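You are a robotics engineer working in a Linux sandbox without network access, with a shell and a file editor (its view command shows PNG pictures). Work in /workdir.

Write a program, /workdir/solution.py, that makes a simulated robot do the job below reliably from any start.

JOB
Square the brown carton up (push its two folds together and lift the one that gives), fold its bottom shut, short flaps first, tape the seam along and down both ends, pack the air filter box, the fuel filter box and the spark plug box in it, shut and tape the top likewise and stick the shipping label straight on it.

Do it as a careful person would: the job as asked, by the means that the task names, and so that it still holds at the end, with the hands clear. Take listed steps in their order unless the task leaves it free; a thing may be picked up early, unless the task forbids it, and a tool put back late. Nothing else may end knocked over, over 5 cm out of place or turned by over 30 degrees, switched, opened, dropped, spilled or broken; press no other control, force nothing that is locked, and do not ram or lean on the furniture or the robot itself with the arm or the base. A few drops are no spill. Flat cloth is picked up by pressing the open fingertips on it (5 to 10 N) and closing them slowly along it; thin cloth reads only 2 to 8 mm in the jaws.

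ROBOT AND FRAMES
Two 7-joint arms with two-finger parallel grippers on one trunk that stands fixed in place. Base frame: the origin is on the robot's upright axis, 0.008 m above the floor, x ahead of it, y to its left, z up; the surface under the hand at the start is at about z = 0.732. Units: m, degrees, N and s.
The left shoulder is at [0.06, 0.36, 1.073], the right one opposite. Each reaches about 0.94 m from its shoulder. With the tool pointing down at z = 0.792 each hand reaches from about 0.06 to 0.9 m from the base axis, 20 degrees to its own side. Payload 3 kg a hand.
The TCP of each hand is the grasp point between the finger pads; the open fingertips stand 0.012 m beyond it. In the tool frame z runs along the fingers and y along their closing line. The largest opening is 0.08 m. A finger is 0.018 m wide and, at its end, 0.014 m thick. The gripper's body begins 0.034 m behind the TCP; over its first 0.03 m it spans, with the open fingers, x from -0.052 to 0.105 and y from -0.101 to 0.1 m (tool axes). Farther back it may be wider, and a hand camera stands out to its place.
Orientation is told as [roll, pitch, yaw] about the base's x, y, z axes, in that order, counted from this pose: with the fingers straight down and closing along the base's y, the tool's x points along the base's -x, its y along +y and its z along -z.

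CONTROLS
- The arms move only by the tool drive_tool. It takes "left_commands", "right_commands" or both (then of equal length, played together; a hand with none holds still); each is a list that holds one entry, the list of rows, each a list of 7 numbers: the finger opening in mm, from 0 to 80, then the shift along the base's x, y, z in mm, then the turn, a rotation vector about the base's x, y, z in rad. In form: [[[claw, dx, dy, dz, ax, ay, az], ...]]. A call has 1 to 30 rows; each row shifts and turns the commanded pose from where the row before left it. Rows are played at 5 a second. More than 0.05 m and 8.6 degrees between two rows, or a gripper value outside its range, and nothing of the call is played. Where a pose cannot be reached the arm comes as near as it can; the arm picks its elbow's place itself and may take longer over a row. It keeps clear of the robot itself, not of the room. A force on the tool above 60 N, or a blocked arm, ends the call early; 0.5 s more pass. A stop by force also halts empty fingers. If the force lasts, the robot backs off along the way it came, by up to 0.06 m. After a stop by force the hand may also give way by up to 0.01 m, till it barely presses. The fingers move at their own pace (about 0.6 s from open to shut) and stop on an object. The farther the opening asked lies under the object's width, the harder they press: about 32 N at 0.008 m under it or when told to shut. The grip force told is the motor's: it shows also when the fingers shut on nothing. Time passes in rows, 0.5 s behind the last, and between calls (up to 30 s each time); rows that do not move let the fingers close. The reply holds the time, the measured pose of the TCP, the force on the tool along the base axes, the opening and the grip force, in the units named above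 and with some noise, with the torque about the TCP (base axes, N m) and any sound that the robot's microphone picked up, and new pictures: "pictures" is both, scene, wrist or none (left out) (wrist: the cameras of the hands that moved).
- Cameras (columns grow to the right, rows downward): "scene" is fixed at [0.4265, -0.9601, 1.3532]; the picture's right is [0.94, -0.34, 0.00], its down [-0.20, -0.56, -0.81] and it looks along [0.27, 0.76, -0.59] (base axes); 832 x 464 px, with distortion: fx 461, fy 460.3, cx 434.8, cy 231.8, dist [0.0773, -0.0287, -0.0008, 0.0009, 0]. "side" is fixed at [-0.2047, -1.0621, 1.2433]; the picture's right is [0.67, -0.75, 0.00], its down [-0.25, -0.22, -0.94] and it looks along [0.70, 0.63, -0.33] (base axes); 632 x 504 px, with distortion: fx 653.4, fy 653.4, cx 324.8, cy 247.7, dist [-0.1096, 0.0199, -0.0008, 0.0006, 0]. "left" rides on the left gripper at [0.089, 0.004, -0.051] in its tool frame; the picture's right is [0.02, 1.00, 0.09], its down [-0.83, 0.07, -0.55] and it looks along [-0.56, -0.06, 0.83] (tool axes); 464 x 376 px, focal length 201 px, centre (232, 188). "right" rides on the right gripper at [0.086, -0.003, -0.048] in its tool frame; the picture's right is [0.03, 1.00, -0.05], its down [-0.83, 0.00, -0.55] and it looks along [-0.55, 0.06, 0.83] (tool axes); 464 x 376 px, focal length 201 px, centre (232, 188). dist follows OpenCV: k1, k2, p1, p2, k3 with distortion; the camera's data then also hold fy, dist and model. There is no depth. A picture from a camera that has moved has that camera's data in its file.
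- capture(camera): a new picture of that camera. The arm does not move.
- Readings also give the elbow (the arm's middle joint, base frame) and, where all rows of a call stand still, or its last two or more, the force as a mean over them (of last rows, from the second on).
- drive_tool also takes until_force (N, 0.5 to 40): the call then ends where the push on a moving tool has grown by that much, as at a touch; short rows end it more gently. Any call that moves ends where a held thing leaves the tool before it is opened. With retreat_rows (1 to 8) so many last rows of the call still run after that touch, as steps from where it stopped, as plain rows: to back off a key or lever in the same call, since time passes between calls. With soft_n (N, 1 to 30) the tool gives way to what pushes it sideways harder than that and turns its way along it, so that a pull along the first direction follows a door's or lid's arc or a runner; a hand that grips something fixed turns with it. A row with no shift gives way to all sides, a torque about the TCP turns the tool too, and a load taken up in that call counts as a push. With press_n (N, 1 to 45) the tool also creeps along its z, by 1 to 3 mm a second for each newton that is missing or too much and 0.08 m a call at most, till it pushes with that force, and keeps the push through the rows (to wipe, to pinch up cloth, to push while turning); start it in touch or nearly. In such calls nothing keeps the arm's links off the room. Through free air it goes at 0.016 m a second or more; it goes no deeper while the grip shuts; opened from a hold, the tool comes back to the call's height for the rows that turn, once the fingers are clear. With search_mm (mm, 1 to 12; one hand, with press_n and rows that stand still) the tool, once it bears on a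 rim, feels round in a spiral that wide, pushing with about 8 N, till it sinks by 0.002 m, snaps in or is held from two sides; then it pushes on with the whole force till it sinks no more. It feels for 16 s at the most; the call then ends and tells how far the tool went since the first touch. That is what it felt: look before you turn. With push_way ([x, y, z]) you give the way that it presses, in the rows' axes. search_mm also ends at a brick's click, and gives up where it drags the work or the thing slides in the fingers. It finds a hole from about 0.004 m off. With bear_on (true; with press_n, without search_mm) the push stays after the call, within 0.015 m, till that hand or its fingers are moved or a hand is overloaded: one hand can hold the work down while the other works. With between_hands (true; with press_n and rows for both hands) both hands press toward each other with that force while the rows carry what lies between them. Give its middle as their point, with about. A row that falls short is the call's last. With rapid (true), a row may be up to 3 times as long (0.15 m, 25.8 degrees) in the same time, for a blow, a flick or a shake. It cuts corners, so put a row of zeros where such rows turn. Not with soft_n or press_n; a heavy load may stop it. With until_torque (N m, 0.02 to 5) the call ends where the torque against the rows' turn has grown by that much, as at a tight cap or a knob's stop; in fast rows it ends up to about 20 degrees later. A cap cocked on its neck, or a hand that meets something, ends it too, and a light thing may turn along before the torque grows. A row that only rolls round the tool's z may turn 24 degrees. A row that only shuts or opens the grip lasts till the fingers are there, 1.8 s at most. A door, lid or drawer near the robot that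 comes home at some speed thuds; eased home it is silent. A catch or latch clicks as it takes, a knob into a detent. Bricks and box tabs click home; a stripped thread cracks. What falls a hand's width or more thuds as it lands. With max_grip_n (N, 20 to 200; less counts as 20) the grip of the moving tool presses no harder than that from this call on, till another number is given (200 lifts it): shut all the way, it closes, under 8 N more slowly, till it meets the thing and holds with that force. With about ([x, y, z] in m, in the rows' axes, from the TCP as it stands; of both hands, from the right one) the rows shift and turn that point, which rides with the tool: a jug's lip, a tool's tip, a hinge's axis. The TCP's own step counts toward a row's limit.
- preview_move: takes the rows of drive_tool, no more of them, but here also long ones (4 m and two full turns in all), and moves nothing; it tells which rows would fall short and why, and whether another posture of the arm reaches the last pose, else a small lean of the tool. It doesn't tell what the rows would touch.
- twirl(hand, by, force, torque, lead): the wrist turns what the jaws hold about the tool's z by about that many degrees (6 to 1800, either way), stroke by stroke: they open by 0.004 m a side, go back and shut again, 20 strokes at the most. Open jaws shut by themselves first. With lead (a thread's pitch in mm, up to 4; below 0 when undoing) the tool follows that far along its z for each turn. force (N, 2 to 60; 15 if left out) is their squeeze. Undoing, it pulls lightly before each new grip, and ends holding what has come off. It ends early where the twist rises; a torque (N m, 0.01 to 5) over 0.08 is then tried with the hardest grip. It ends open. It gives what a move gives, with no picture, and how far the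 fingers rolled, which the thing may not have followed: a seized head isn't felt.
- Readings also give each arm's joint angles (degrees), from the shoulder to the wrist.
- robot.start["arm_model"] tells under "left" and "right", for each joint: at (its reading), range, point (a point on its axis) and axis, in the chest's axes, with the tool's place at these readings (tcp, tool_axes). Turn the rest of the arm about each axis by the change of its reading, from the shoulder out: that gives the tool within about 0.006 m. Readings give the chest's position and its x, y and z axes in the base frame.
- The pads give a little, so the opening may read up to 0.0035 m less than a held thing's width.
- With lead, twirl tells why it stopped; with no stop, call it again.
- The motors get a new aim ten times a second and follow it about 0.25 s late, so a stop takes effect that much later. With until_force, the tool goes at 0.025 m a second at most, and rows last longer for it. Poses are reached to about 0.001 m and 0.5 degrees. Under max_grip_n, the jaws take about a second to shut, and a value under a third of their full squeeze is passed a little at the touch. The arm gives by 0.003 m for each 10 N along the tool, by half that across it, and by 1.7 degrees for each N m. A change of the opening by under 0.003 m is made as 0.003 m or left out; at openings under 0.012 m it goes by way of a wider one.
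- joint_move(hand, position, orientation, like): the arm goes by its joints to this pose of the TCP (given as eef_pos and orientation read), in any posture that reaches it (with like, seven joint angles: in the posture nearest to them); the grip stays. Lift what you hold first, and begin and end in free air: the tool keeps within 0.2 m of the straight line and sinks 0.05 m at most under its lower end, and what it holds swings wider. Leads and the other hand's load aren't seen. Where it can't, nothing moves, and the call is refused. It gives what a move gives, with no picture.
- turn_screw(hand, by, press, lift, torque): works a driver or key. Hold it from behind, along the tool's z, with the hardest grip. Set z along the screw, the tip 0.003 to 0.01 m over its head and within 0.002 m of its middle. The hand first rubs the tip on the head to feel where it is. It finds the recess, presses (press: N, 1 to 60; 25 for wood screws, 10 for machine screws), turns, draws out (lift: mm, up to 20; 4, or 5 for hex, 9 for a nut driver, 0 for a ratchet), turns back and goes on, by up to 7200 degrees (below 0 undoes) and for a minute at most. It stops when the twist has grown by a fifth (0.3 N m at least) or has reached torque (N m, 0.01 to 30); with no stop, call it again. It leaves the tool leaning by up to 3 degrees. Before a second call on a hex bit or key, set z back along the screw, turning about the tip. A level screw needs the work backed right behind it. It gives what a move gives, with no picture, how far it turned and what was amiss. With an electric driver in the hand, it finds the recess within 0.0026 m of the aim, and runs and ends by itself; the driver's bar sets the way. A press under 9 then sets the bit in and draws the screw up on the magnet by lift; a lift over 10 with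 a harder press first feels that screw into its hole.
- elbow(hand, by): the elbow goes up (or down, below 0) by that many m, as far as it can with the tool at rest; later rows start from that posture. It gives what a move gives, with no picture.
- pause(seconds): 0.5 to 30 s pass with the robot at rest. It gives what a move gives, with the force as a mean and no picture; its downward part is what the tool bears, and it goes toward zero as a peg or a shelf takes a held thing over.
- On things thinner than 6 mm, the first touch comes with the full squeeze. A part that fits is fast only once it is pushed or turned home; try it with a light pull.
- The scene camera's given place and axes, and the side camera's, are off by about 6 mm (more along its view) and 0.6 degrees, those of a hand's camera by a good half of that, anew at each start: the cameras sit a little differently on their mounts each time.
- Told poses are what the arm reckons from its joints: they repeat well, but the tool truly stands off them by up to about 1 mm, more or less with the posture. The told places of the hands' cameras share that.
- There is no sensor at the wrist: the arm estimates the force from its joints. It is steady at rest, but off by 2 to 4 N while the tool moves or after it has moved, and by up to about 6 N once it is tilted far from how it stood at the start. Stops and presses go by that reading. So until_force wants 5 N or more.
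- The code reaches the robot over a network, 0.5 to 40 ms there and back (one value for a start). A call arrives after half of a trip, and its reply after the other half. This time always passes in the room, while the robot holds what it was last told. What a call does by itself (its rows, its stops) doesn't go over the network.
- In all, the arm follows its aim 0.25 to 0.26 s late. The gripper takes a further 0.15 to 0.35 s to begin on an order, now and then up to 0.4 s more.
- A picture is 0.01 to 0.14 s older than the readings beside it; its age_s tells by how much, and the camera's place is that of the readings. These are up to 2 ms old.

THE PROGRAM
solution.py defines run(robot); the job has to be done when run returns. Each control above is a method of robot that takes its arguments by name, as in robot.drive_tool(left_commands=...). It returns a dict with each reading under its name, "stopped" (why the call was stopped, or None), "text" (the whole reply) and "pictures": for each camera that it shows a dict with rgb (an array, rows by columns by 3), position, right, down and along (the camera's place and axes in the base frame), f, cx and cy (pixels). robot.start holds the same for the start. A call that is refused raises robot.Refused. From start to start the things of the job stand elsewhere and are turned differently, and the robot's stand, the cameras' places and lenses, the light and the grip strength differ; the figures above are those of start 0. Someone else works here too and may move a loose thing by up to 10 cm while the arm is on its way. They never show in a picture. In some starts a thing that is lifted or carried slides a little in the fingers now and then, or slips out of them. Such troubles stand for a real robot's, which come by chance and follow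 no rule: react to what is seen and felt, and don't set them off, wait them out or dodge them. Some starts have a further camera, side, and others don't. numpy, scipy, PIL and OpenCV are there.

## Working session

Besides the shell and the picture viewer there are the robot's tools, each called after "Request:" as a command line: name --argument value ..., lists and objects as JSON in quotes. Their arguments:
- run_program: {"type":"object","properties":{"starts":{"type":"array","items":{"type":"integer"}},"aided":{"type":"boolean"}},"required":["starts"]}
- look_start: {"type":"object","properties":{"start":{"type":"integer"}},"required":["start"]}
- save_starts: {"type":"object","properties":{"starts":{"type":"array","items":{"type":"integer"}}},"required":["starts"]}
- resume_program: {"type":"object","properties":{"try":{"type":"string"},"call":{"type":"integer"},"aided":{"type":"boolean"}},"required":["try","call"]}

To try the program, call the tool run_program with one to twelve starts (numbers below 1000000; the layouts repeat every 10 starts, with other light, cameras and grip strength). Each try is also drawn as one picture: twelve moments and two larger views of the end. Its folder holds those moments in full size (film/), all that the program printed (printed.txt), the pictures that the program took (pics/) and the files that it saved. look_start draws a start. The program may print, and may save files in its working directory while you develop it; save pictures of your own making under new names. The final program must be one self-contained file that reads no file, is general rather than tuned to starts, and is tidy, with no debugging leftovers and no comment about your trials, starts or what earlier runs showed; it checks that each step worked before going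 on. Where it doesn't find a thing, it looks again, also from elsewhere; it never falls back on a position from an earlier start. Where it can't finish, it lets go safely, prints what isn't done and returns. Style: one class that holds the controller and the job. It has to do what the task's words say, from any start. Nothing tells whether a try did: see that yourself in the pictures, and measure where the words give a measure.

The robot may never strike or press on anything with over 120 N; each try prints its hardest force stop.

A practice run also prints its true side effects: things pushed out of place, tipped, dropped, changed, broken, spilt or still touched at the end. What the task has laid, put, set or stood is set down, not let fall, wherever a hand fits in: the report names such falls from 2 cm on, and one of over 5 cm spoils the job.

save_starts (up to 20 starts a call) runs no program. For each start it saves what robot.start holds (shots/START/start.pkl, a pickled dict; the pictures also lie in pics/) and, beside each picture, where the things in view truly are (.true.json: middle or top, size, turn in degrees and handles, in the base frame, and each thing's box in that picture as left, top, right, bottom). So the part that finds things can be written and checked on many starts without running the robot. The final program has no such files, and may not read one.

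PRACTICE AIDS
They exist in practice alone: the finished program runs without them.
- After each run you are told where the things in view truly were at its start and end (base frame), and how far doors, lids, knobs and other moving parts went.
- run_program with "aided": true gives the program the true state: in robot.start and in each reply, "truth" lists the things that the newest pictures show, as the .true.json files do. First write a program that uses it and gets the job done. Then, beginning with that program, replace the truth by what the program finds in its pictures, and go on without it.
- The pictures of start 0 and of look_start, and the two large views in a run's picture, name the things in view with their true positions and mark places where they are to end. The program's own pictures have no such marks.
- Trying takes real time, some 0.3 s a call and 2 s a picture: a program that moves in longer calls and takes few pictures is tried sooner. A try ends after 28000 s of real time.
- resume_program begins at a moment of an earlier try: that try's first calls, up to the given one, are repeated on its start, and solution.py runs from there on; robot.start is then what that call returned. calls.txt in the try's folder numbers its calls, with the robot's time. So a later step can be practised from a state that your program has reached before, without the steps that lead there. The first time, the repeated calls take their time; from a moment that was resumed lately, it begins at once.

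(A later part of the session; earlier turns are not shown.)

```bash
cd /workdir && cat src/c_vision.py src/d_control.py
```

```text
# ---------------------------------------------------------------- shapes, as lists of boxes

def level_frame(x, y, yaw, z):
    return np.array([x, y, z]), joint_turn(np.radians(yaw), 2)


def place_of(frame):
    return np.r_[frame[0][:2], heading(frame[1][:, 0])]


def carton_tube(angle, upper, lower):
    """Walls and flaps round the z axis. The flaps' angles go: long at -y, short at +x, long at +y, short at -x."""
    ahead = np.array([cos(angle), sin(angle), 0])
    corner, panels = -LENGTH / 2 * X - WIDTH / 2 * ahead, []
    for i, (along, size) in enumerate(((X, LENGTH), (ahead, WIDTH), (-X, LENGTH), (-ahead, WIDTH))):
        out, crease = np.array([along[1], -along[0], 0]), SHORT_CREASE if i % 2 else LONG_CREASE
        middle = corner + size / 2 * along + CARD / 2 * out
        panels.append((middle, np.array([along, out, Z]).T, np.array([size / 2, CARD / 2, crease])))
        for up, folded in ((Z, upper[i]), (-Z, lower[i])):
            span, face = cos(folded) * up - sin(folded) * out, cos(folded) * out + sin(folded) * up
            panels.append((middle + crease * up + FLAP / 2 * span, np.array([along, face, span]).T,
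                           np.array([size / 2 - 0.003 * (i % 2), CARD / 2, FLAP / 2])))
        corner = corner + size * along
    return panels


def lying_carton(angle):
    frame = WIDTH / 2 * (cos(angle) * X + sin(angle) * Z) + CARD * Z, turn(X, 90)
    return [within(frame, panel) for panel in carton_tube(angle, [0] * 4, [0] * 4)]


def standing_carton(middle, angle, flaps):
    """The height of its middle tells how it stands: on its open top flaps, on its far end or on its bottom."""
    frame = middle * Z, turn(Y, 90 * (middle == ON_END))
    return [within(frame, panel) for panel in carton_tube(angle, flaps, [90 * (middle == LID)] * 4)]


def block(size, x=0.0, y=0.0, base=0.0):
    return np.array([x, y, base + size[2] / 2]), np.eye(3), np.array(size) / 2


def drum(middle, radius, half, count=8):
    size = np.array([radius, radius * np.tan(np.pi / 2 / count), half])
    return [(middle, turn(Z, 180 * i / count), size) for i in range(count)]


GUN_HANDLE = block((0.126, 0.0215, 0.028), 0.005, base=GUN_HEIGHT - 0.014)
GUN_RED_PARTS = [GUN_HANDLE, *drum(GUN_ROLL + 0.0232 * Z, 0.0377, 0.0002)]
GUN_TAPE = [*drum(GUN_ROLL, 0.054, 0.024), *drum(GUN_ROLLER, ROLLER_RADIUS, 0.024, 4),
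            (np.array([0.2017, 0.009, GUN_HEIGHT]), turn(Z, -63), np.array([0.05, 0.0003, 0.024]))]
GUN_BODY = [GUN_HANDLE, block((0.09, 0.05, 0.058), 0.205, -0.02),
            *[(GUN_ROLL, turn(Z, a), np.array([0.056, 0.023, GUN_HEIGHT])) for a in range(0, 180, 45)]]
GUN_ON_EDGE = np.array([0, GUN_HEIGHT, 0.042]), turn(X, 90)
LABEL_SHEET, HANGING_LABEL = block(LABEL + 0.0002 * Z), block((0.08, LABEL[1], 0.1), -0.017, base=-0.1)
WAITING_LABEL = shifted(LABEL_SHEET, (FEEDER[2] - 0.0005) * Z)
FEEDER_BODY = block(FEEDER, LABEL_OVERHANG)
BOARD_FACE = within((0 * X, turn(Y, 30)), block((0.004, 0.42, 0.32)))
FLAT_CARTON = block((LENGTH + WIDTH, 2 * ON_FLAPS, 0.012), WIDTH / 2)


# ---------------------------------------------------------------- the room that work takes
# Each is told by its outermost poses, the spheres round what is moved, and the box that the table has to bear.

def squaring_work():
    folds = {'left': [at_fold(-1, 15, x, 0.0035) for x in (-0.145, -0.1)],
             'right': [at_fold(1, 15, 0.28, 0.007)] + [at_lifted_fold(angle, 0, 0) for angle in (50, 90, 135)]}
    clamp = clamping_paths(X, ON_END, [(ON_SIDE * Z, 20, 0.03), (ON_SIDE * Z, 20, -0.01), (0.17 * Z, 0, 0)])
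    return joined(folds, clamp), filled(block((0.49, 2 * ON_FLAPS, 0.03), 0.02)), block((LENGTH + WIDTH, 0.17, 0), WIDTH / 2)


def closing_work():
    paths = [clamping_paths(-Y, ON_SIDE, [(ON_FLAPS * Z, 45, 0.03), (0.185 * Z, 0, 0), (ON_END * Z, -45, 0.03),
                                          (ON_END * Z - 0.035 * X, 60, 0.03), (0.087 * Z, -30, 0.03)])]
    crosswise = 0 * X, turn(Z, -QUARTER_TURN)
    paths.append(placed(crosswise, clamping_paths(X, ON_END, [(0.17 * Z, -50, 0), (ON_FLAPS * Z, -70, 0.03)])))
    paths += [pinching_paths(0, 0), placed(crosswise, pinching_paths(0, 0))]
    room = [within((0 * X, turn(Z, -yaw)), block((2 * ON_END, 2 * ON_SIDE, 0.02), base=0.03)) for yaw in np.linspace(0, QUARTER_TURN, 4)]
    for middle in (ON_FLAPS, LID):
        guns = [gun_at(middle, *stage) for stage in ((0.15, 0.03, 96), (0.145, -0.05, 96), (0.02, 0.009, 96), (-0.05, 0.006, 40),
                                                     (-0.131, 0, 40), (-0.122, -0.045, 40), (-0.15, -0.045, 58))]
        room += [within(guns[1], box) for box in GUN_BODY[1:3]]
        paths += [long_flap_paths(middle, [(-0.012, 0.09, 20), pulling_out(85), (0.09, 0.018, 45), pushing_in(100)]),
                  short_flap_paths(middle, [(0, 0.085, 0.008), (0, 0.05, 0.008), (90, 0.03, 0), (160, 0.03, 0)]),
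                  {'right': [within(gun, gun_grip()) for gun in guns], 'left': [on_lid(middle, -0.08, 0, 0), on_lid(middle, 0.04, 0.05, 0, 26)]}]
    return joined(*paths), np.vstack([filled(box) for box in room]), block((LENGTH, WIDTH, 0))


# ---------------------------------------------------------------- pictures
# A view is a picture with its camera's pose, its tones (warmth, greenness, lightness) and the mask of
# what the robot doesn't hide. Maps lie on the table's plane.

CELL = 0.004
GRID = np.stack(np.meshgrid(np.arange(0.3, 1.3, CELL), np.arange(-1.2, 0.7, CELL), [0.0], indexing='ij'), -1)[:, :, 0]
CORNERS = np.array(list(itertools.product((-1.0, 1.0), repeat=3)))
EDGES = [(a, b) for a, b in itertools.combinations(CORNERS, 2) if (a != b).sum() == 1]


def camera_pose(picture):
    return np.array(picture['position']), aim(picture['along'], np.array(picture['right']))


def project(view, points):
    local = (points - view['camera'][0]) @ view['camera'][1]
    pixels = local[..., :2] / np.maximum(local[..., 2:], 0.005) * view['f'] + [view['cx'] - 0.5, view['cy'] - 0.5]
    return np.clip(pixels, -9000, 9000)


def sample(image, pixels, outside=0):
    flat = pixels.astype(np.float32).reshape(len(pixels), -1, 2)
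    values = cv2.remap(image, flat, None, cv2.INTER_LINEAR, borderValue=outside)
    return values.reshape(pixels.shape[:-1] + image.shape[2:])


def corners(box):
    return box[0] + CORNERS * box[2] @ box[1].T


def rays_meet(view, pixels, boxes):
    eye, axes = view['camera']
    rays = np.column_stack([(pixels - [view['cx'] - 0.5, view['cy'] - 0.5]) / view['f'], np.ones(len(pixels))]) @ axes.T
    met = np.zeros(len(pixels), bool)
    for middle, box_axes, half in boxes:
        origin, way = (eye - middle) @ box_axes, rays @ box_axes + 1e-12
        a, b = (-half - origin) / way, (half - origin) / way
        met |= np.maximum(np.minimum(a, b).max(1), 0) < np.maximum(a, b).min(1)
    return met


def tones(rgb):
    red, green, blue = np.log(cv2.GaussianBlur(rgb.astype(np.float32), (0, 0), 0.8) + 6).transpose(2, 0, 1)
    return np.dstack([red - blue, green - (red + blue) / 2, (red + green + blue) / 3])


def above(value, limit, width):
    return np.clip(0.5 + (value - limit) / width, 0, 1)


def likeness(view, colour):
    """How much each pixel looks like a colour, from 0 to 1."""
    warm, green, light = view['tones'].transpose(2, 0, 1)
    tests = {
        'table': lambda: above(-0.1, warm, 0.14) * above(light, -0.6, 0.2),
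        'card': lambda: above(warm, 0.38, 0.2) * above(green, -0.22, 0.1),
        'tape': lambda: above(warm, 0.83, 0.2),
        'red': lambda: above(warm, 0.45, 0.3) * above(-0.22, green, 0.15),
        'white': lambda: above(light, 0.1, 0.3) * above(0.4, np.abs(warm - 0.1), 0.15),
        'pale': lambda: above(warm, -0.08, 0.14) * above(0.45, warm, 0.15) * above(light, -0.4, 0.3),
        'dark': lambda: above(-0.3, light, 0.3) * above(0.45, np.abs(warm + 0.1), 0.15),
        'spark plug box': lambda: above(warm, 0.5, 0.3) * above(green - 0.12 * warm, 0.14, 0.12),
        'air filter box': lambda: above(0.3, warm, 0.2) * above(green, 0.26, 0.15),
        'fuel filter box': lambda: above(-0.6, warm + 0.7 * green, 0.25),
    }
    return tests[colour]().astype(np.float32)


def unhidden(view, other_arm):
    """The mask of the pixels that neither the camera's own hand nor the other arm hides."""
    mask = np.ones(view['rgb'].shape[:2], np.uint8)
    half = view['gap'] / 2
    parts = [corners(block((0.056, 0.21, 0.02), base=-0.055))]
    for side in (-1, 1):
        tip = corners(block((0.019, 0.015, 0.022), y=side * (half + 0.007), base=-0.01))
        parts.append(np.vstack([tip, corners(block((0.024, 0.022, 0.016), y=side * (half + 0.017), base=-0.04))]))
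    for part in parts:
        pixels = project(view, view['tool'][0] + part @ view['tool'][1].T)
        cv2.fillConvexPoly(mask, cv2.convexHull(pixels.astype(np.int32)), 0)
    for sphere in other_arm:
        offset = sphere[:3] - view['camera'][0]
        depth = offset @ view['camera'][1][:, 2]
        if depth > 0.45 * np.linalg.norm(offset):
            radius = 1.15 * view['f'] * sphere[3] * np.linalg.norm(offset) / depth ** 2
            cv2.circle(mask, project(view, sphere[:3]).astype(int).tolist(), int(radius), 0, -1)
    return cv2.erode(mask, np.ones((15, 15), np.uint8)).astype(np.float32)


def footprints(views, colour, levels):
    """A map from -1 to 1 of where the colour shows at all the given levels; 0 where nothing is seen."""
    total, count = 0, 0
    for view in views:
        like = cv2.morphologyEx(likeness(view, colour), cv2.MORPH_CLOSE, np.ones((5, 5), np.uint8))
        pixels = [project(view, GRID + level * Z) for level in levels]
        seen = np.min([sample(view['free'], p) for p in pixels], axis=0)
        total = total + seen * (2 * np.min([sample(like, p) for p in pixels], axis=0) - 1)
        count = count + seen
    return (total / np.maximum(count, 1)).astype(np.float32)


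def stencil(boxes, yaw, grow=0.0):
    """The boxes' footprint, turned and grown, as a map round their frame's origin."""
    reach = int(max(np.linalg.norm(corners(box)[:, :2], axis=1).max() for box in boxes) / CELL) + 9
    cells = np.stack(np.meshgrid(*[np.arange(-reach, reach + 1) * CELL] * 2, [0], indexing='ij'), -1)[:, :, 0]
    cells = cells @ turn(Z, yaw)
    inside = [(np.abs((cells - middle * LEVEL) @ axes) <= half + grow)[..., :2].all(-1) for middle, axes, half in boxes]
    return np.any(inside, axis=0).astype(np.float32)


def mean_under(chart, weights):
    return cv2.filter2D(chart, -1, weights / weights.sum(), borderType=cv2.BORDER_CONSTANT)


def stands_out(chart, boxes, yaw):
    """For each place on a map, how well the boxes' footprint fits there, up to 1."""
    inside = stencil(boxes, yaw)
    return (mean_under(chart, inside) - mean_under(chart, stencil(boxes, yaw, 0.016) - inside)) / 2


def best_place(score, yaws):
    """The x, y and yaw where a map that depends on the yaw is highest, and its value there."""
    charts = np.array([score(yaw) for yaw in yaws])
    k, i, j = np.unravel_index(charts.argmax(), charts.shape)
    return [*GRID[i, j, :2], yaws[k]], charts[k, i, j]


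def outline_points(boxes, owner, local):
    middles, axes, halves = (np.array(part)[owner] for part in zip(*boxes))
    return middles + np.einsum('nij,nj->ni', axes, local * halves)


def outline_matches(view, boxes, colour, reach):
    """Points on the boxes' outline with the picture's nearest fitting edge, and how many points are in view."""
    owner, local, ahead = [], [], []
    for (i, box), (a, b) in itertools.product(enumerate(boxes), EDGES):
        count = int(np.linalg.norm((b - a) * box[2]) / 0.006)
        for share in (np.arange(count) + 0.5) / max(count, 1):
            owner.append(i)
            local.append(a + (b - a) * share)
            ahead.append(a + (b - a) * (share + 0.001))
    owner, local = np.array(owner * 2), np.array(local * 2)
    pixels = project(view, outline_points(boxes, owner, local))
    normal = unit(project(view, outline_points(boxes, owner, np.array(ahead * 2))) - pixels + 1e-9)[:, ::-1] * [1, -1]
    normal[len(normal) // 2:] *= -1
    keep = np.minimum(sample(view['free'], pixels - 3 * normal), sample(view['free'], pixels + 3 * normal)) > 0.99
    for offset, wanted in ((0.05, False), (3, False), (-2, True)):
        keep[keep] = rays_meet(view, (pixels + offset * normal)[keep], boxes) == wanted
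    owner, local, pixels, normal = owner[keep], local[keep], pixels[keep], normal[keep]
    if not keep.any():
        return owner, local, pixels, normal, 0
    steps = np.arange(-reach - 3, reach + 3.1, 0.5)
    lines = pixels[:, None] + steps[:, None] * normal[:, None]
    aside = normal[:, None, ::-1] * [1, -1]
    profile = np.mean([sample(view['smooth'], lines + k * aside) for k in (-1, 0, 1)], axis=0)
    slope = np.linalg.norm(ndimage.gaussian_filter1d(profile, 1.2, axis=1, order=1), axis=-1)
    like = sample(likeness(view, colour), lines)
    drop = np.roll(like, 5, axis=1) - np.roll(like, -5, axis=1)
    peak = (slope >= np.roll(slope, 1, axis=1)) & (slope > np.roll(slope, -1, axis=1)) & (np.abs(steps) <= reach)
    merit = peak * (drop > 0.3) * (sample(view['free'], lines) > 0.99) * drop * slope / (1 + (steps / reach) ** 2)
    rows = np.flatnonzero(merit.max(1) > 0)
    best = merit[rows].argmax(1)
    before, at, after = (slope[rows, best + k] for k in (-1, 0, 1))
    found = steps[best] + 0.25 * (before - after) / (before - 2 * at + after - 1e-9)
    return owner[rows], local[rows], pixels[rows] + found[:, None] * normal[rows], normal[rows], len(pixels)


def corrected(told, error):
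    return within(told, (error[:3], Rotation.from_rotvec(error[3:]).as_matrix()))


def fit_outline(views, shape, colour, guess, spread, reaches=(12, 7, 4, 3), camera=None):
    """Fits shape(values), a list of boxes, to the views; camera(view, values) may move their cameras too.

    Returns the values, the share of the outline that was found, and how unsure each value remains.
    """
    guess, spread = np.array(guess, float), np.array(spread, float)

    def seen(scaled):
        values = guess + scaled * spread
        return shape(values), [dict(view, camera=camera(view, values)) if camera else view for view in views]

    def misses(scaled):
        boxes, moved = seen(scaled)
        return np.concatenate([((project(view, outline_points(boxes, owner, local)) - pixels) * normal).sum(1)
                               for view, (owner, local, pixels, normal, _) in zip(moved, matches)])

    scaled, stiffness = np.zeros(len(guess)), np.eye(len(guess))
    for reach in reaches:
        boxes, moved = seen(scaled)
        matches = [outline_matches(view, boxes, colour, reach) for view in moved]
        miss = misses(scaled)
        slopes = np.array([(misses(scaled + 0.001 * e) - miss) / 0.001 for e in np.eye(len(guess))]).T
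        change = 0 * scaled
        for softness in np.geomspace(reach, reach / 4, 6):
            weighted = slopes.T / (1 + ((miss + slopes @ change) / softness) ** 2) ** 2 / 4
            stiffness = weighted @ slopes + np.eye(len(guess))
            change = -np.linalg.solve(stiffness, weighted @ miss + scaled)
        scaled = scaled + change
    share = (np.abs(misses(scaled)) < 2).sum() / max(sum(match[-1] for match in matches), 15)
    return guess + scaled * spread, share, spread * np.sqrt(np.diag(np.linalg.inv(stiffness)))


class CartonPacker:
    """The controller and the job. A step that fails raises RuntimeError."""

    def __init__(self, robot):
        self.robot = robot
        self.reading = robot.start
        self.heard = ''
        self.aimed = {hand: (*self.pose(hand), 80) for hand in HANDS}
        self.mount = {hand: within(inverse(self.pose(hand)), camera_pose(robot.start['pictures'][hand])) for hand in HANDS}
        self.camera_error = {hand: np.zeros(6) for hand in HANDS}
        self.balance = {}
        self.held = {}
        self.table = 0.74
        self.table_edges = []
        self.frames, self.boxes = {}, {}
        self.forms = {'carton': [2], 'gun': [], 'feeder': [], 'label': [], 'board': [], **{name: [1] for name in GOODS}}
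        self.stances = dict.fromkeys(self.forms, 0)
        self.middle = 0
        self.flaws = []
        self.squaring_place = self.work_place = self.gun_home = self.gun_rest = self.swept = None

    # ------------------------------------------------------------ readings

    def call(self, control, **arguments):
        try:
            reply = getattr(self.robot, control)(**arguments)
        except self.robot.Refused as refusal:
            raise RuntimeError(f'{control} was refused: {refusal}') from None
        if 'left_eef_pos' in reply:
            self.reading = reply
        self.heard += ' '.join(line for line in reply['text'].splitlines() if 'heard' in line)
        return reply

    def pose(self, hand):
        turned = Rotation.from_euler('xyz', self.reading[hand + '_orientation'], degrees=True)
        return np.array(self.reading[hand + '_eef_pos']), turned.as_matrix() @ TOOL_DOWN

    def joints(self, hand):
        return np.radians(self.reading[hand + '_joint angles'])

    def force(self, hand):
        return np.array(self.reading[hand + '_ft_force'])

    def torque(self, hand):
        return np.array(self.reading[hand + '_ft_torque'])

    def gap(self, hand):
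        return self.reading[hand + '_finger_gap']

    # ------------------------------------------------------------ motion

    def move(self, paths, step=0.04, swing=8.0, hold=0, **options):
        """Takes the hands through their waypoints together. Returns whether a guard stopped them."""
        rows = {hand: [] for hand in paths}
        aimed = dict(self.aimed)
        for i in range(max(map(len, paths.values()))):
            goals = {hand: path[min(i, len(path) - 1)] for hand, path in paths.items()}
            legs = {hand: (goal[0] - aimed[hand][0], rotvec(goal[1] @ aimed[hand][1].T)) for hand, goal in goals.items()}
            count = int(np.ceil(max(max(np.linalg.norm(shift) / step, np.degrees(np.linalg.norm(spin)) / swing, 1)
                                    for shift, spin in legs.values()) - 1e-6))
            for hand, (shift, spin) in legs.items():
                aimed[hand] = (*goals[hand], aimed[hand][2])[:3]
                rows[hand] += [np.r_[aimed[hand][2], shift * 1000 / count, spin / count].tolist()] * count
        for hand in paths:
            rows[hand] += [[float(aimed[hand][2])] + [0.0] * 6] * hold
        self.aimed = aimed
        for first in range(0, len(rows[hand]), 30):
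            reply = self.call('drive_tool', **{h + '_commands': [rows[h][first:first + 30]] for h in paths}, **options)
            why = reply['stopped']
            for hand in HANDS:
                if why or hand + ' hand out of reach' in reply['text']:
                    self.aimed = {**self.aimed, hand: (*self.pose(hand), aimed[hand][2])}
            if why and 'left the tool' in why:
                self.lose_load()
                raise RuntimeError('it slipped out of the fingers')
            if why and 'until_force' in options and 'limit' not in why:
                return True
            if why:
                raise RuntimeError(why.split(' (the readings')[0])
        for hand in paths:
            if (np.linalg.norm(self.aimed[hand][0] - aimed[hand][0]) > 0.012
                    or np.linalg.norm(rotvec(self.aimed[hand][1] @ aimed[hand][1].T)) > 0.1):
                raise RuntimeError(f'the {hand} hand fell short of its aim')
        return False

    def lose_load(self):
        """What was held is taken to lie under the hand until it is found again."""
        for hand, (name, grip) in self.held.items():
            self.note(name, self.resting(name, place_of(within(self.pose(hand), inverse(grip)))))
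        self.held = {}

    def nudge(self, hand, by, **options):
        return self.move({hand: [shifted(self.aimed[hand], by)]}, **options)

    def grip(self, hand, opening, force=200):
        self.move({hand: [opened(self.aimed[hand], opening)]}, hold=2, max_grip_n=force)

    def obstacles(self, *left_out):
        return [box for name, boxes in self.boxes.items() if name not in left_out for box in boxes]

    def arm(self, hand, joints):
        """The spheres of an arm with what it holds, for each row of joints."""
        load = ()
        if hand in self.held:
            name, grip = self.held[hand]
            load = np.vstack([filled(within(inverse(grip), box)) for box in self.model(name, self.forms[name])[2]])
        return arm_spheres(hand, joints, self.aimed[hand][2], load)

    def raised(self, hand, pose, level):
        """The pose lifted to a level, and drawn toward the shoulder as far as reach asks."""
        if level <= pose[0][2]:
            return pose
        lifted = shifted(pose, (level - pose[0][2]) * Z)
        choices = [shifted(lifted, unit((SHOULDER[hand] - pose[0]) * LEVEL) * d) for d in np.arange(0, 0.13, 0.01)]
        return choices[np.argmax(np.isfinite(easiest(hand, choices)[1]))]

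    def route(self, hand, path):
        """The lowest way to the start of a path that is clear, or else the clearest, and its distance from the other arm."""
        now, other = self.joints(hand), self.arm(OTHER[hand], self.joints(OTHER[hand])[None])[0]
        obstacles = self.obstacles(*[name for name, _ in self.held.values()])

        def way(leave, arrive):
            up, over = self.raised(hand, self.aimed[hand], leave), self.raised(hand, path[0], arrive)
            begin = now if leave <= self.aimed[hand][0][2] else first_posture(hand, [up], now, 10)
            joints = np.linspace(begin, first_posture(hand, [over] + path, now), 25)
            spheres, (places, axes) = self.arm(hand, joints), arm_frames(hand, joints)[1]
            if hand in self.held:
                sag = (np.linspace(up[0], over[0], 25) - places) * Z
                places, spheres[..., :3] = places + sag, spheres[..., :3] + sag[:, None]
            whole = np.vstack([*spheres, spheres[-1] + np.r_[path[0][0] - over[0], 0]])[:, None]
            distance = (np.linalg.norm(whole[..., :3] - other[:, :3], axis=-1) - whole[..., 3] - other[:, 3]).min()
            room = min(clearance(spheres, obstacles), (spheres[..., 2] - spheres[..., 3]).min() - self.table + 0.01)
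            return min(room, 0.025) + min(distance, 0.025), distance, up, list(zip(places, axes))[3:-1:3] + [over], joints[-1]

        levels, ways = self.table + np.r_[0, np.arange(0.12, 0.5, 0.04)], []
        for level in levels:
            ways.append(way(level, level))
            if ways[-1][0] == 0.05:
                break
        top = np.argmax([merit for merit, *_ in ways])
        lower = (way(*ends) for low in levels[:top] for ends in ((levels[top], low), (low, levels[top])) if hand in self.held)
        return next((choice for choice in lower if choice[0] >= ways[top][0]), ways[top])[1:]

    def travel(self, hand, path, beside=False):
        """Goes through free air to the start of a path. The other arm makes way, unless it is at work."""
        path = [(*path[i], self.aimed[hand][2])[:3] for i in np.unique(np.linspace(0, len(path) - 1, 5).astype(int))]
        distance, up, across, posture = self.route(hand, path)
        for aside in () if beside or OTHER[hand] in self.held else (0.42, 0.7):
            if distance < 0.05:
                self.retire(OTHER[hand], aside)
                distance, up, across, posture = self.route(hand, path)
        if up[0][2] > self.aimed[hand][0][2] + 0.001:
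            self.move({hand: [up]})
        if hand in self.held or apart(up, across[-1]) < 0.05 or not self.swing_to(hand, across[-1], posture):
            if distance < 0:
                raise RuntimeError('the arms are in each other\'s way')
            self.move({hand: across if apart(up, across[-1]) > 0.05 else across[-1:]}, step=0.025)
        if apart(self.aimed[hand], path[0]) > 0.0001 or self.aimed[hand][2] != path[0][2]:
            self.move({hand: [path[0]]})

    def swing_to(self, hand, pose, posture):
        angles = Rotation.from_matrix(pose[1] @ TOOL_DOWN).as_euler('xyz', degrees=True)
        try:
            reply = self.call('joint_move', hand=hand, position=pose[0].tolist(), orientation=angles.tolist(),
                              like=np.degrees(posture).tolist())
        except RuntimeError:
            return False
        self.aimed[hand] = opened(self.pose(hand) if reply['stopped'] else pose, self.aimed[hand][2])
        if reply['stopped']:
            raise RuntimeError(reply['stopped'])
        return True

    def travel_both(self, paths):
        self.travel('left', paths['left'])
        self.travel('right', paths['right'], beside=True)

    def retire(self, hand, aside=0.42):
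        self.travel(hand, [(np.array([0.45, aside * SIDE[hand], 1.04]), TOOL_DOWN, 80)], beside=True)
```

```bash
cd /workdir && cat src/e_seeing.py src/f_planning.py
```

```text
    # ------------------------------------------------------------ seeing

    def picture(self, hand):
        picture = self.call('capture', camera=hand)['pictures'][hand]
        return self.developed(dict(picture, hand=hand, told=camera_pose(picture), tool=self.pose(hand),
                                   gap=self.gap(hand), other=self.joints(OTHER[hand])))

    def developed(self, view):
        """The view with what is known of its camera's place and colours applied."""
        hand = view['hand']
        gain, offset = self.balance.get(hand, (1, 0))
        view = dict(view, camera=corrected(view['told'], self.camera_error[hand]), smooth=view['rgb'].astype(np.float32),
                    tones=(tones(view['rgb']) * gain + offset).astype(np.float32))
        return dict(view, free=unhidden(view, arm_spheres(OTHER[hand], view['other'][None])[0]))

    def view_from(self, hand, eye, target, body=None):
        """A view of a target from as near to a place as the arm gets, with the hand on the given side of its camera."""
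        home = unit((SHOULDER[hand] - eye) * LEVEL)
        if body is None:
            body = home if unit(target - eye)[2] < -0.9 else (target - eye) * LEVEL
        poses = []
        for place in eye + np.arange(0, 0.4, 0.02)[:, None] * home:
            camera = aim(target - place, np.cross(body, target - place)) @ turn(X, -11)
            poses.append(opened(within((place, camera), inverse(self.mount[hand])), 80))
        self.travel(hand, [poses[np.argmin(easiest(hand, poses)[1] + 0.15 * np.arange(len(poses)))]])
        return self.picture(hand)

    def balance_colours(self, views):
        """Scales each camera's tones so that the table and the card read the same in both."""
        places = GRID[(np.abs(GRID[..., 0] - 0.77) < 0.17) & (np.abs(GRID[..., 1] + 0.27) < 0.55)][::5] + self.table * Z
        for hand in HANDS:
            values = np.vstack([sample(tones(view['rgb']), pixels)[sample(view['free'], pixels) > 0.99]
                                for view in views if view['hand'] == hand for pixels in [project(view, places)]])
            table = np.median(values[values[:, 0] < np.percentile(values[:, 0], 45)], axis=0)
            warm = values[values[:, 0] > table[0] + 0.5]
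            card = np.median(warm[warm[:, 0] >= np.percentile(warm[:, 0], 25)], axis=0) if len(warm) > 50 else table + 0.95 * X
            gain = np.array([0.95 / (card[0] - table[0])] * 2 + [1])
            middle = np.r_[(table + card)[:2] / 2, table[2]]
            self.balance[hand] = gain, [0.14, 0.06, 0] - gain * middle
        return [self.developed(view) for view in views]

    def find_table_edges(self, views):
        """The front, left and right edges, each as (inward normal, offset)."""
        chart = footprints(views, 'table', [self.table])
        chart[footprints(views, 'card', [self.table]) > 0] = 0

        def edge(yaw, cells):
            normal = turn(Z, yaw) @ X
            depth = np.round(GRID[cells] @ normal / CELL).astype(int)
            behind = np.cumsum(np.bincount(depth - depth.min(), chart[cells])[::-1])[::-1]
            return behind.max(), yaw, normal, (depth.min() + behind.argmax()) * CELL

        middle = (GRID[..., 0] < 0.85) & (np.abs(GRID[..., 1] + 0.25) < 0.45)
        _, yaw, normal, offset = max((edge(yaw, middle) for yaw in np.arange(-30, 30.1, 0.5)), key=lambda e: e[0])
        strip = np.abs(GRID @ normal - offset - 0.17) < 0.15
        self.table_edges = [(normal, offset), edge(yaw - 90, strip & (GRID[..., 1] > -0.2))[2:],
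                            edge(yaw + 90, strip & (GRID[..., 1] < -0.2))[2:]]

    def inset(self, points):
        """How far inside the table's edges the points lie."""
        return np.min([points @ normal - offset for normal, offset in self.table_edges], axis=0)

    def model(self, name, form):
        """The colour of a thing, the parts of it that have that colour, and the room that it takes.

        The form of a box is its scale, that of the carton the angle of its walls and then those of its upper flaps.
        A thing's stance is 0 while it lies flat, 1 on its edge and 2 on its end.
        """
        if name == 'feeder':
            return 'white', [WAITING_LABEL], [WAITING_LABEL, FEEDER_BODY]
        if name == 'label':
            return 'white', [LABEL_SHEET], [HANGING_LABEL]
        if name == 'board':
            return 'pale', [BOARD_FACE], [BOARD_FACE]
        if name == 'gun' and self.stances[name]:
            return 'tape', *[[within(GUN_ON_EDGE, part) for part in parts] for parts in ([GUN_HANDLE, *GUN_TAPE], GUN_BODY)]
        if name == 'gun':
            return 'red', GUN_RED_PARTS, GUN_BODY
        if name in GOODS:
            box = block(GOODS[name][[[0, 1, 2], [0, 2, 1], [1, 2, 0]][self.stances[name]]] * form[0])
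            return name, [box], [box]
        panels = standing_carton(self.middle, form[0], form[1:]) if self.middle else lying_carton(form[0])
        return 'card', panels, panels

    def note(self, name, frame, form=None):
        self.frames[name] = frame
        self.forms[name] = np.array(self.forms[name] if form is None else form, float)
        self.boxes[name] = [within(frame, box) for box in self.model(name, self.forms[name])[2]]

    def search(self, name, views):
        """The rough x, y and yaw of a thing anywhere on the table, and how clearly it shows."""
        on_table = (self.inset(GRID) > -0.02) & (GRID @ self.table_edges[0][0] - self.table_edges[0][1] < 0.7)
        colour, parts, _ = self.model(name, self.forms[name])

        def chart(colour, *heights):
            return footprints(views, colour, self.table + np.array(heights))

        if name == 'feeder':
            white, dark = chart('white', FEEDER[2]), chart('dark', FEEDER[2])
            rim = [block((0.1, 0.016, 0), LABEL_OVERHANG, y) for y in (-0.05, 0.05)]
            return best_place(lambda yaw: on_table * (mean_under(white, stencil(parts, yaw))
                                                      + mean_under(dark, stencil(rim, yaw))) / 2, np.arange(-90, 90, 6))
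        if name == 'board':
            pale, table = chart('pale', 0), chart('table', 0)
            foot, before = ([block((0.02, 0.42, 0), x)] for x in (0.01, -0.01))
            beside = [block((0.02, 0.03, 0), 0.01, y) for y in (-0.23, 0.23)]
            return best_place(lambda yaw: on_table * (2 * mean_under(pale, stencil(foot, yaw)) + sum(
                mean_under(table, stencil(zone, yaw)) for zone in (before, beside))) / 4, np.arange(-45, 46, 2))
        points = np.vstack([corners(box) for box in parts])
        if name == 'gun':
            shows, yaws = chart(colour, 0.048), np.arange(-180, 180, 5)
            if self.stances[name]:
                parts = [block((0.126, 0.028, 0), 0.005), block((0.16, 0.048, 0), 0.16)]
        else:
            if name == 'carton' and self.middle:
                points = points[points[:, 2] < self.middle + LID]
                points[:, :2] = np.clip(points[:, :2], [-END_WALL, -SIDE_WALL], [END_WALL, SIDE_WALL])
            shows, yaws = chart(colour, 0.003, points[:, 2].max()), np.arange(-180, 0, 4 if name == 'carton' else 7.5)
            parts = [block(np.ptp(points, axis=0), *(points.min(0) + points.max(0))[:2] / 2)]
        return best_place(lambda yaw: on_table * stands_out(shows, parts, yaw), yaws)

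    def in_carton(self, place):
        return self.middle == LID and (np.abs((place[:2] - self.frames['carton'][0][:2]) @ self.frames['carton'][1][:2, :2]) < [END_WALL, SIDE_WALL]).all()

    def resting(self, name, place):
        """The frame of a thing that lies at an x, y and yaw: on the table, on the lid, in the carton or on a box in it."""
        level = self.table
        if name == 'label' and self.in_carton(place):
            level += 2 * LID
        elif name in GOODS and self.in_carton(place):
            under = [box for other in list(GOODS)[:list(GOODS).index(name)] for box in self.boxes[other]
                     if clearance(np.r_[place[:2], box[0][2], 0], [box]) < 0]
            level = max([level + 2 * CARD] + [middle[2] + half[2] for middle, _, half in under])
        return level_frame(*place, level)

    def shape(self, name, values):
        frame = self.resting(name, values[:3])
        return [within(frame, box) for box in self.model(name, values[3:3 + len(self.forms[name])])[1]]

    def fit(self, name, views, place):
        """The share of a thing's outline that the views show near a place, its stance, and the place and form that fit."""
        form = self.forms[name]
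        spread = [0.02, 0.02, 10, *([0.05] if name in GOODS else [5, 20, 20, 20, 20])[:len(form)]]
        values, share, _ = fit_outline(views, lambda values: self.shape(name, values), self.model(name, form)[0], [*place, *form], spread)
        return share * (name not in GOODS or abs(values[3] - 1) < 0.18), self.stances[name], values

    def locate(self, name, views):
        """Fits a thing to the views: as it lay last, or else as it shows best. Returns whether it was found."""
        last, stance = self.frames.get(name), self.stances[name]
        fits = [self.fit(name, views, place_of(last)) if last else (0, stance, None)]
        for self.stances[name] in STANCES.get(name, [0]) if fits[0][0] < 0.8 else ():
            place, score = self.search(name, views)
            if last and name in ('carton', 'label', *GOODS):
                place[2] = wrap(place[2], place_of(last)[2], 180)
            if score > 0.2:
                fits.append(self.fit(name, views, place))
        share, found, values = max(fits, key=lambda fit: fit[0] + 0.05 * (fit is fits[0]) + 0.05 * (fit[1] == stance))
        self.stances[name] = found if share > 0.5 else stance
        if share > 0.5:
            self.note(name, self.resting(name, values[:3]), values[3:])
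        return share > 0.5

    def check_grip(self, hand, views):
        """Sees how a thing truly lies between the fingers, where it can slide and swing."""
        name, grip = self.held[hand]
        colour, parts = ('tape', GUN_TAPE) if name == 'gun' else self.model(name, self.forms[name])[:2]

        def slipped(values):
            return grip[0] + [values[0], 0, values[1]], turn(Y, values[2]) @ grip[1], grip[2]

        def shape(values):
            return [within(within(self.pose(hand), inverse(slipped(values))), part) for part in parts]

        spread = [0.015, 0.002 if name == 'gun' else 0.008, 10]
        values, share, _ = max((fit_outline(views, shape, colour, [0, 0, swing], spread, (24, 14, 7, 4, 3)) for swing in (0, -15, 15)),
                               key=lambda fit: fit[1] - abs(fit[0][2]) / 100)
        if share < 0.3:
            raise RuntimeError(f'the {name} does not show in the hand')
        self.held[hand] = name, slipped(values)

    def overview(self, shift=0.0):
        """Views of the whole table from above."""
        eyes = [(hand, np.array([0.7 - abs(shift), y + shift, 1.16]))
                for hand, y in (('right', -0.66), ('left', 0.0), ('left', 0.3), ('right', -0.33))]
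        return [self.view_from(hand, eye, eye + 0.2 * X - Z) for hand, eye in eyes]

    def flanking_views(self, name):
        """A view of a thing's last place from either side."""
        middle = np.mean([box[0] for box in self.boxes[name]], axis=0)
        return [self.view_from(hand, middle + [-0.12, 0.22 * SIDE[hand], 0.25], middle) for hand in HANDS]

    def find(self, name, views=None):
        """Looks for a thing in the given views, then round its last place, then over the whole table."""
        if not (views and self.locate(name, views)
                or name in self.frames and self.locate(name, self.flanking_views(name))
                or any(self.locate(name, self.overview(shift)) for shift in (0.06, -0.1))):
            raise RuntimeError(f'the {name} is not to be found')

    def calibrate_cameras(self):
        """Finds how the cameras truly sit on the hands, from views of the flat carton."""
        frame, views = self.frames['carton'], []
        for hand in HANDS:
            end = frame[0] + frame[1] @ X * (WIDTH / 2 - 0.1 * SIDE[hand])
            for eye, body in (((-0.03, 0, 0.34), (-1, 0.3, 0)), ((-0.08, 0.04, 0.2), (1, 0, 0)), ((-0.02, 0.15, 0.15), (0, -1, 0))):
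                mirror = np.array([1, SIDE[hand], 1])
                views.append(self.view_from(hand, end + eye * mirror, end, body * mirror))

        def camera(view, values):
            return corrected(view['told'], values[4:].reshape(2, 6)[HANDS.index(view['hand'])])

        self.find('carton', views)
        values, share, _ = fit_outline(views, lambda values: self.shape('carton', values), 'card',
                                       [*place_of(self.frames['carton']), *self.forms['carton'], *np.zeros(12)],
                                       [0.02, 0.02, 5, 1] + ([0.004] * 3 + [0.007] * 3) * 2, (16, 9, 5, 3, 3), camera)
        if share < 0.6:
            raise RuntimeError('the views of the carton do not agree')
        self.camera_error = dict(zip(HANDS, values[4:].reshape(2, 6)))
        self.note('carton', level_frame(*values[:3], self.table), values[3:4])

    # ------------------------------------------------------------ planning

    def burden(self, frame, paths, room, footing):
        """How hard some work is at a place, and the spheres that it sweeps there."""
        swept, strain = [placed_spheres(frame, room)], 0
        for hand, path in placed(frame, paths).items():
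            joints, strains = easiest(hand, path, 40)
            strain = max(strain, min(strains.max(), 10 + np.isinf(strains).sum()))
            swept.append(arm_spheres(hand, joints[np.isfinite(strains)]).reshape(-1, 4))
        swept = np.vstack(swept)
        tight = max(0.03 - clearance(swept, self.obstacles('carton', *GOODS)), 0)
        overhang = max(0.005 - self.inset(corners(within(frame, footing))).min(), 0)
        return strain + (tight / 0.02) ** 2 + (overhang / 0.025) ** 2, swept

    def best_place_for(self, work, places, reluctance):
        """The place that suits some work best: the best of the given ones, and then of those next to it."""
        def cost(place):
            return self.burden(level_frame(*place, self.table), *work)[0] + reluctance(place)

        best = min(places, key=cost)
        for steps in ((0.015, 0.025, 5), (0.007, 0.012, 2.5)):
            best = min((np.add(best, np.multiply(steps, way)) for way in itertools.product((0, -1, 1), repeat=3)), key=cost)
        return level_frame(*best, self.table)

    def choose_places(self):
        """Where the carton is squared up and where it is closed: within reach of both arms and clear of all that stays."""
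        squaring, closing = squaring_work(), closing_work()
        now, flat = self.frames['carton'], filled(FLAT_CARTON, 0.006)
        fixed = self.obstacles('carton', *GOODS)
        room = min(clearance(placed_spheres(now, flat), fixed), 0.015)

        def slide(place):
            return np.vstack([placed_spheres(blend(now, level_frame(*place, self.table), share), flat) for share in (0.2, 0.5, 1)])

        def sliding(place):
            far = np.linalg.norm((np.array(place) - place_of(now)) / (0.5, 0.5, 60))
            return far + 0.3 * (far > 0.001) + (max(room - clearance(slide(place), fixed), 0) / 0.006) ** 2

        self.work_place = self.best_place_for(closing, itertools.product((0.62, 0.65, 0.68), np.arange(-0.25, 0.16, 0.05), (-20, -10)),
                                              lambda place: (place[1] + 0.08) ** 2 * 8 + ((place[2] + 14) / 25) ** 2)
        places = itertools.product((0.64, 0.68, 0.72), np.arange(-0.2, 0.21, 0.05), (-105, -93, -81, -69))
        self.squaring_place = self.best_place_for(squaring, [place_of(now), *places], sliding)
        self.swept = np.vstack([self.burden(self.work_place, *closing)[1], self.burden(self.squaring_place, *squaring)[1],
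                                slide(place_of(self.squaring_place))])
        self.swept = self.swept[self.swept[:, 2] - self.swept[:, 3] < self.table + 0.09]

    def grips(self, name):
        """The ways to take a thing, as (hand, waypoint in its frame, reluctance); those without reluctance suit its use."""
        tilts = (0, -15, 15, -24, 24, -32, 32)
        middle, _, half = self.model(name, self.forms[name])[1][0]
        if name == 'gun':
            return [('right', shifted(gun_grip(lean, tilt), (middle[2] - GUN_HEIGHT) * Z), abs(lean - 8) / 100 + abs(tilt) / 40)
                    for lean in (8, -15, 30) for tilt in tilts]
        variants = [(27, tilt, 0) for tilt in tilts] + [(lean, 0, 0) for lean in (0, 45)]
        variants += [(45, tilt, skew) for tilt in tilts[:5] for skew in (-25, 25)]
        return [(hand, box_grip(2 * half, way, lean, tilt, skew), abs(lean - 27) / 200 + abs(tilt) / 40 + abs(skew) / 40)
                for hand in HANDS for way in (1, -1) for lean, tilt, skew in variants]

    def grip_costs(self, grips, frame, obstacles):
        """How hard each grip is for a thing that lies at a place."""
        costs = []
        for hand, grip, reluctance in grips:
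            point = within(frame, grip)
            joints, strain = easiest(hand, [point, shifted(point, 0.05 * Z)], 60)
            spheres = arm_spheres(hand, joints, grip[2])
            room = min(clearance(spheres, obstacles), (spheres[:, :-4, 2] - spheres[:, :-4, 3]).min() - self.table)
            costs.append(strain.max() + reluctance + (max(0.01 - room, 0) / 0.01) ** 2)
        return np.array(costs)

    def release(self, name, hand, grip, frame):
        """How hard it is to set a thing down at a place, and the tool's pose there. What doesn't lie flat is tipped over."""
        body = np.vstack([corners(box) for box in self.model(name, self.forms[name])[2]]) - grip[0]
        tilts = (0, -15, 15, -24, 24) if not self.stances[name] else (-38,) if name == 'gun' else (-44, 44)
        grips = [(hand, shifted(settled(grip, tilt), -(grip[0][2] + (body @ turn(X, tilt)[2]).min()) * Z), abs(tilt) / 20) for tilt in tilts]
        costs = self.grip_costs(grips, frame, self.obstacles(name))
        return costs.min(), grips[costs.argmin()][1]

    def free_places(self, near, radius):
        """Places on the table that are free so far around, the nearest first."""
        places = GRID[::6, ::6].reshape(-1, 3) + self.table * Z
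        places = places[(self.inset(places) > radius) & (places[:, 0] < 0.9)]
        return (place for place in places[np.argsort(np.linalg.norm(places - near, axis=1))]
                if clearance(np.r_[place, radius], self.obstacles()) > 0)

    def awkwardness(self, name, frame):
        """How badly a place suits a thing that has to stay out of the way and be taken later."""
        boxes = [within(frame, box) for box in self.model(name, self.forms[name])[2]]
        inside = self.inset(np.vstack([corners(box) for box in boxes])).min()
        cost = (max(0.02 - min(clearance(self.swept, boxes), inside + 0.01), 0) / 0.012) ** 2
        if cost > 4:
            return cost
        later = [within(self.work_place, box) for box in standing_carton(LID, 90, (-55, 0, -55, 0))]
        proper = [grip for grip in self.grips(name) if not grip[2]]
        return cost + min(self.grip_costs(proper, frame, self.obstacles(name, 'carton') + later).min(), 4)

    def parking_place(self, name):
        """A good place for a thing that it can be carried to from where it lies."""
        grips, others, now = self.grips(name), self.obstacles(name), self.frames[name]
        here = self.grip_costs(grips, now, others)
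        usable = np.argsort(here)[:8]
        own = np.vstack([filled(box) for box in self.model(name, self.forms[name])[2]])
        best = np.inf, now
        for place in self.free_places(now[0], 0.0 if name == 'gun' else 0.04):
            far = 2 * np.linalg.norm(place - now[0])
            if far + here.min() > best[0]:
                break
            for yaw in np.arange(-90, 91, 30):
                frame = place, turn(Z, yaw) @ now[1]
                cost = far + abs(yaw) / 600 + (max(0.03 - clearance(placed_spheres(frame, own), others), 0) / 0.012) ** 2
                cost += self.awkwardness(name, frame) if cost < min(best[0], 4) else np.inf
                if cost + here.min() < min(best[0], 6):
                    there = self.grip_costs([(grips[i][0], settled(grips[i][1]), 0) for i in usable], frame, others)
                    best = min(best, (cost + np.maximum(here[usable], there).min(), frame), key=lambda choice: choice[0])
        return best[1]
```

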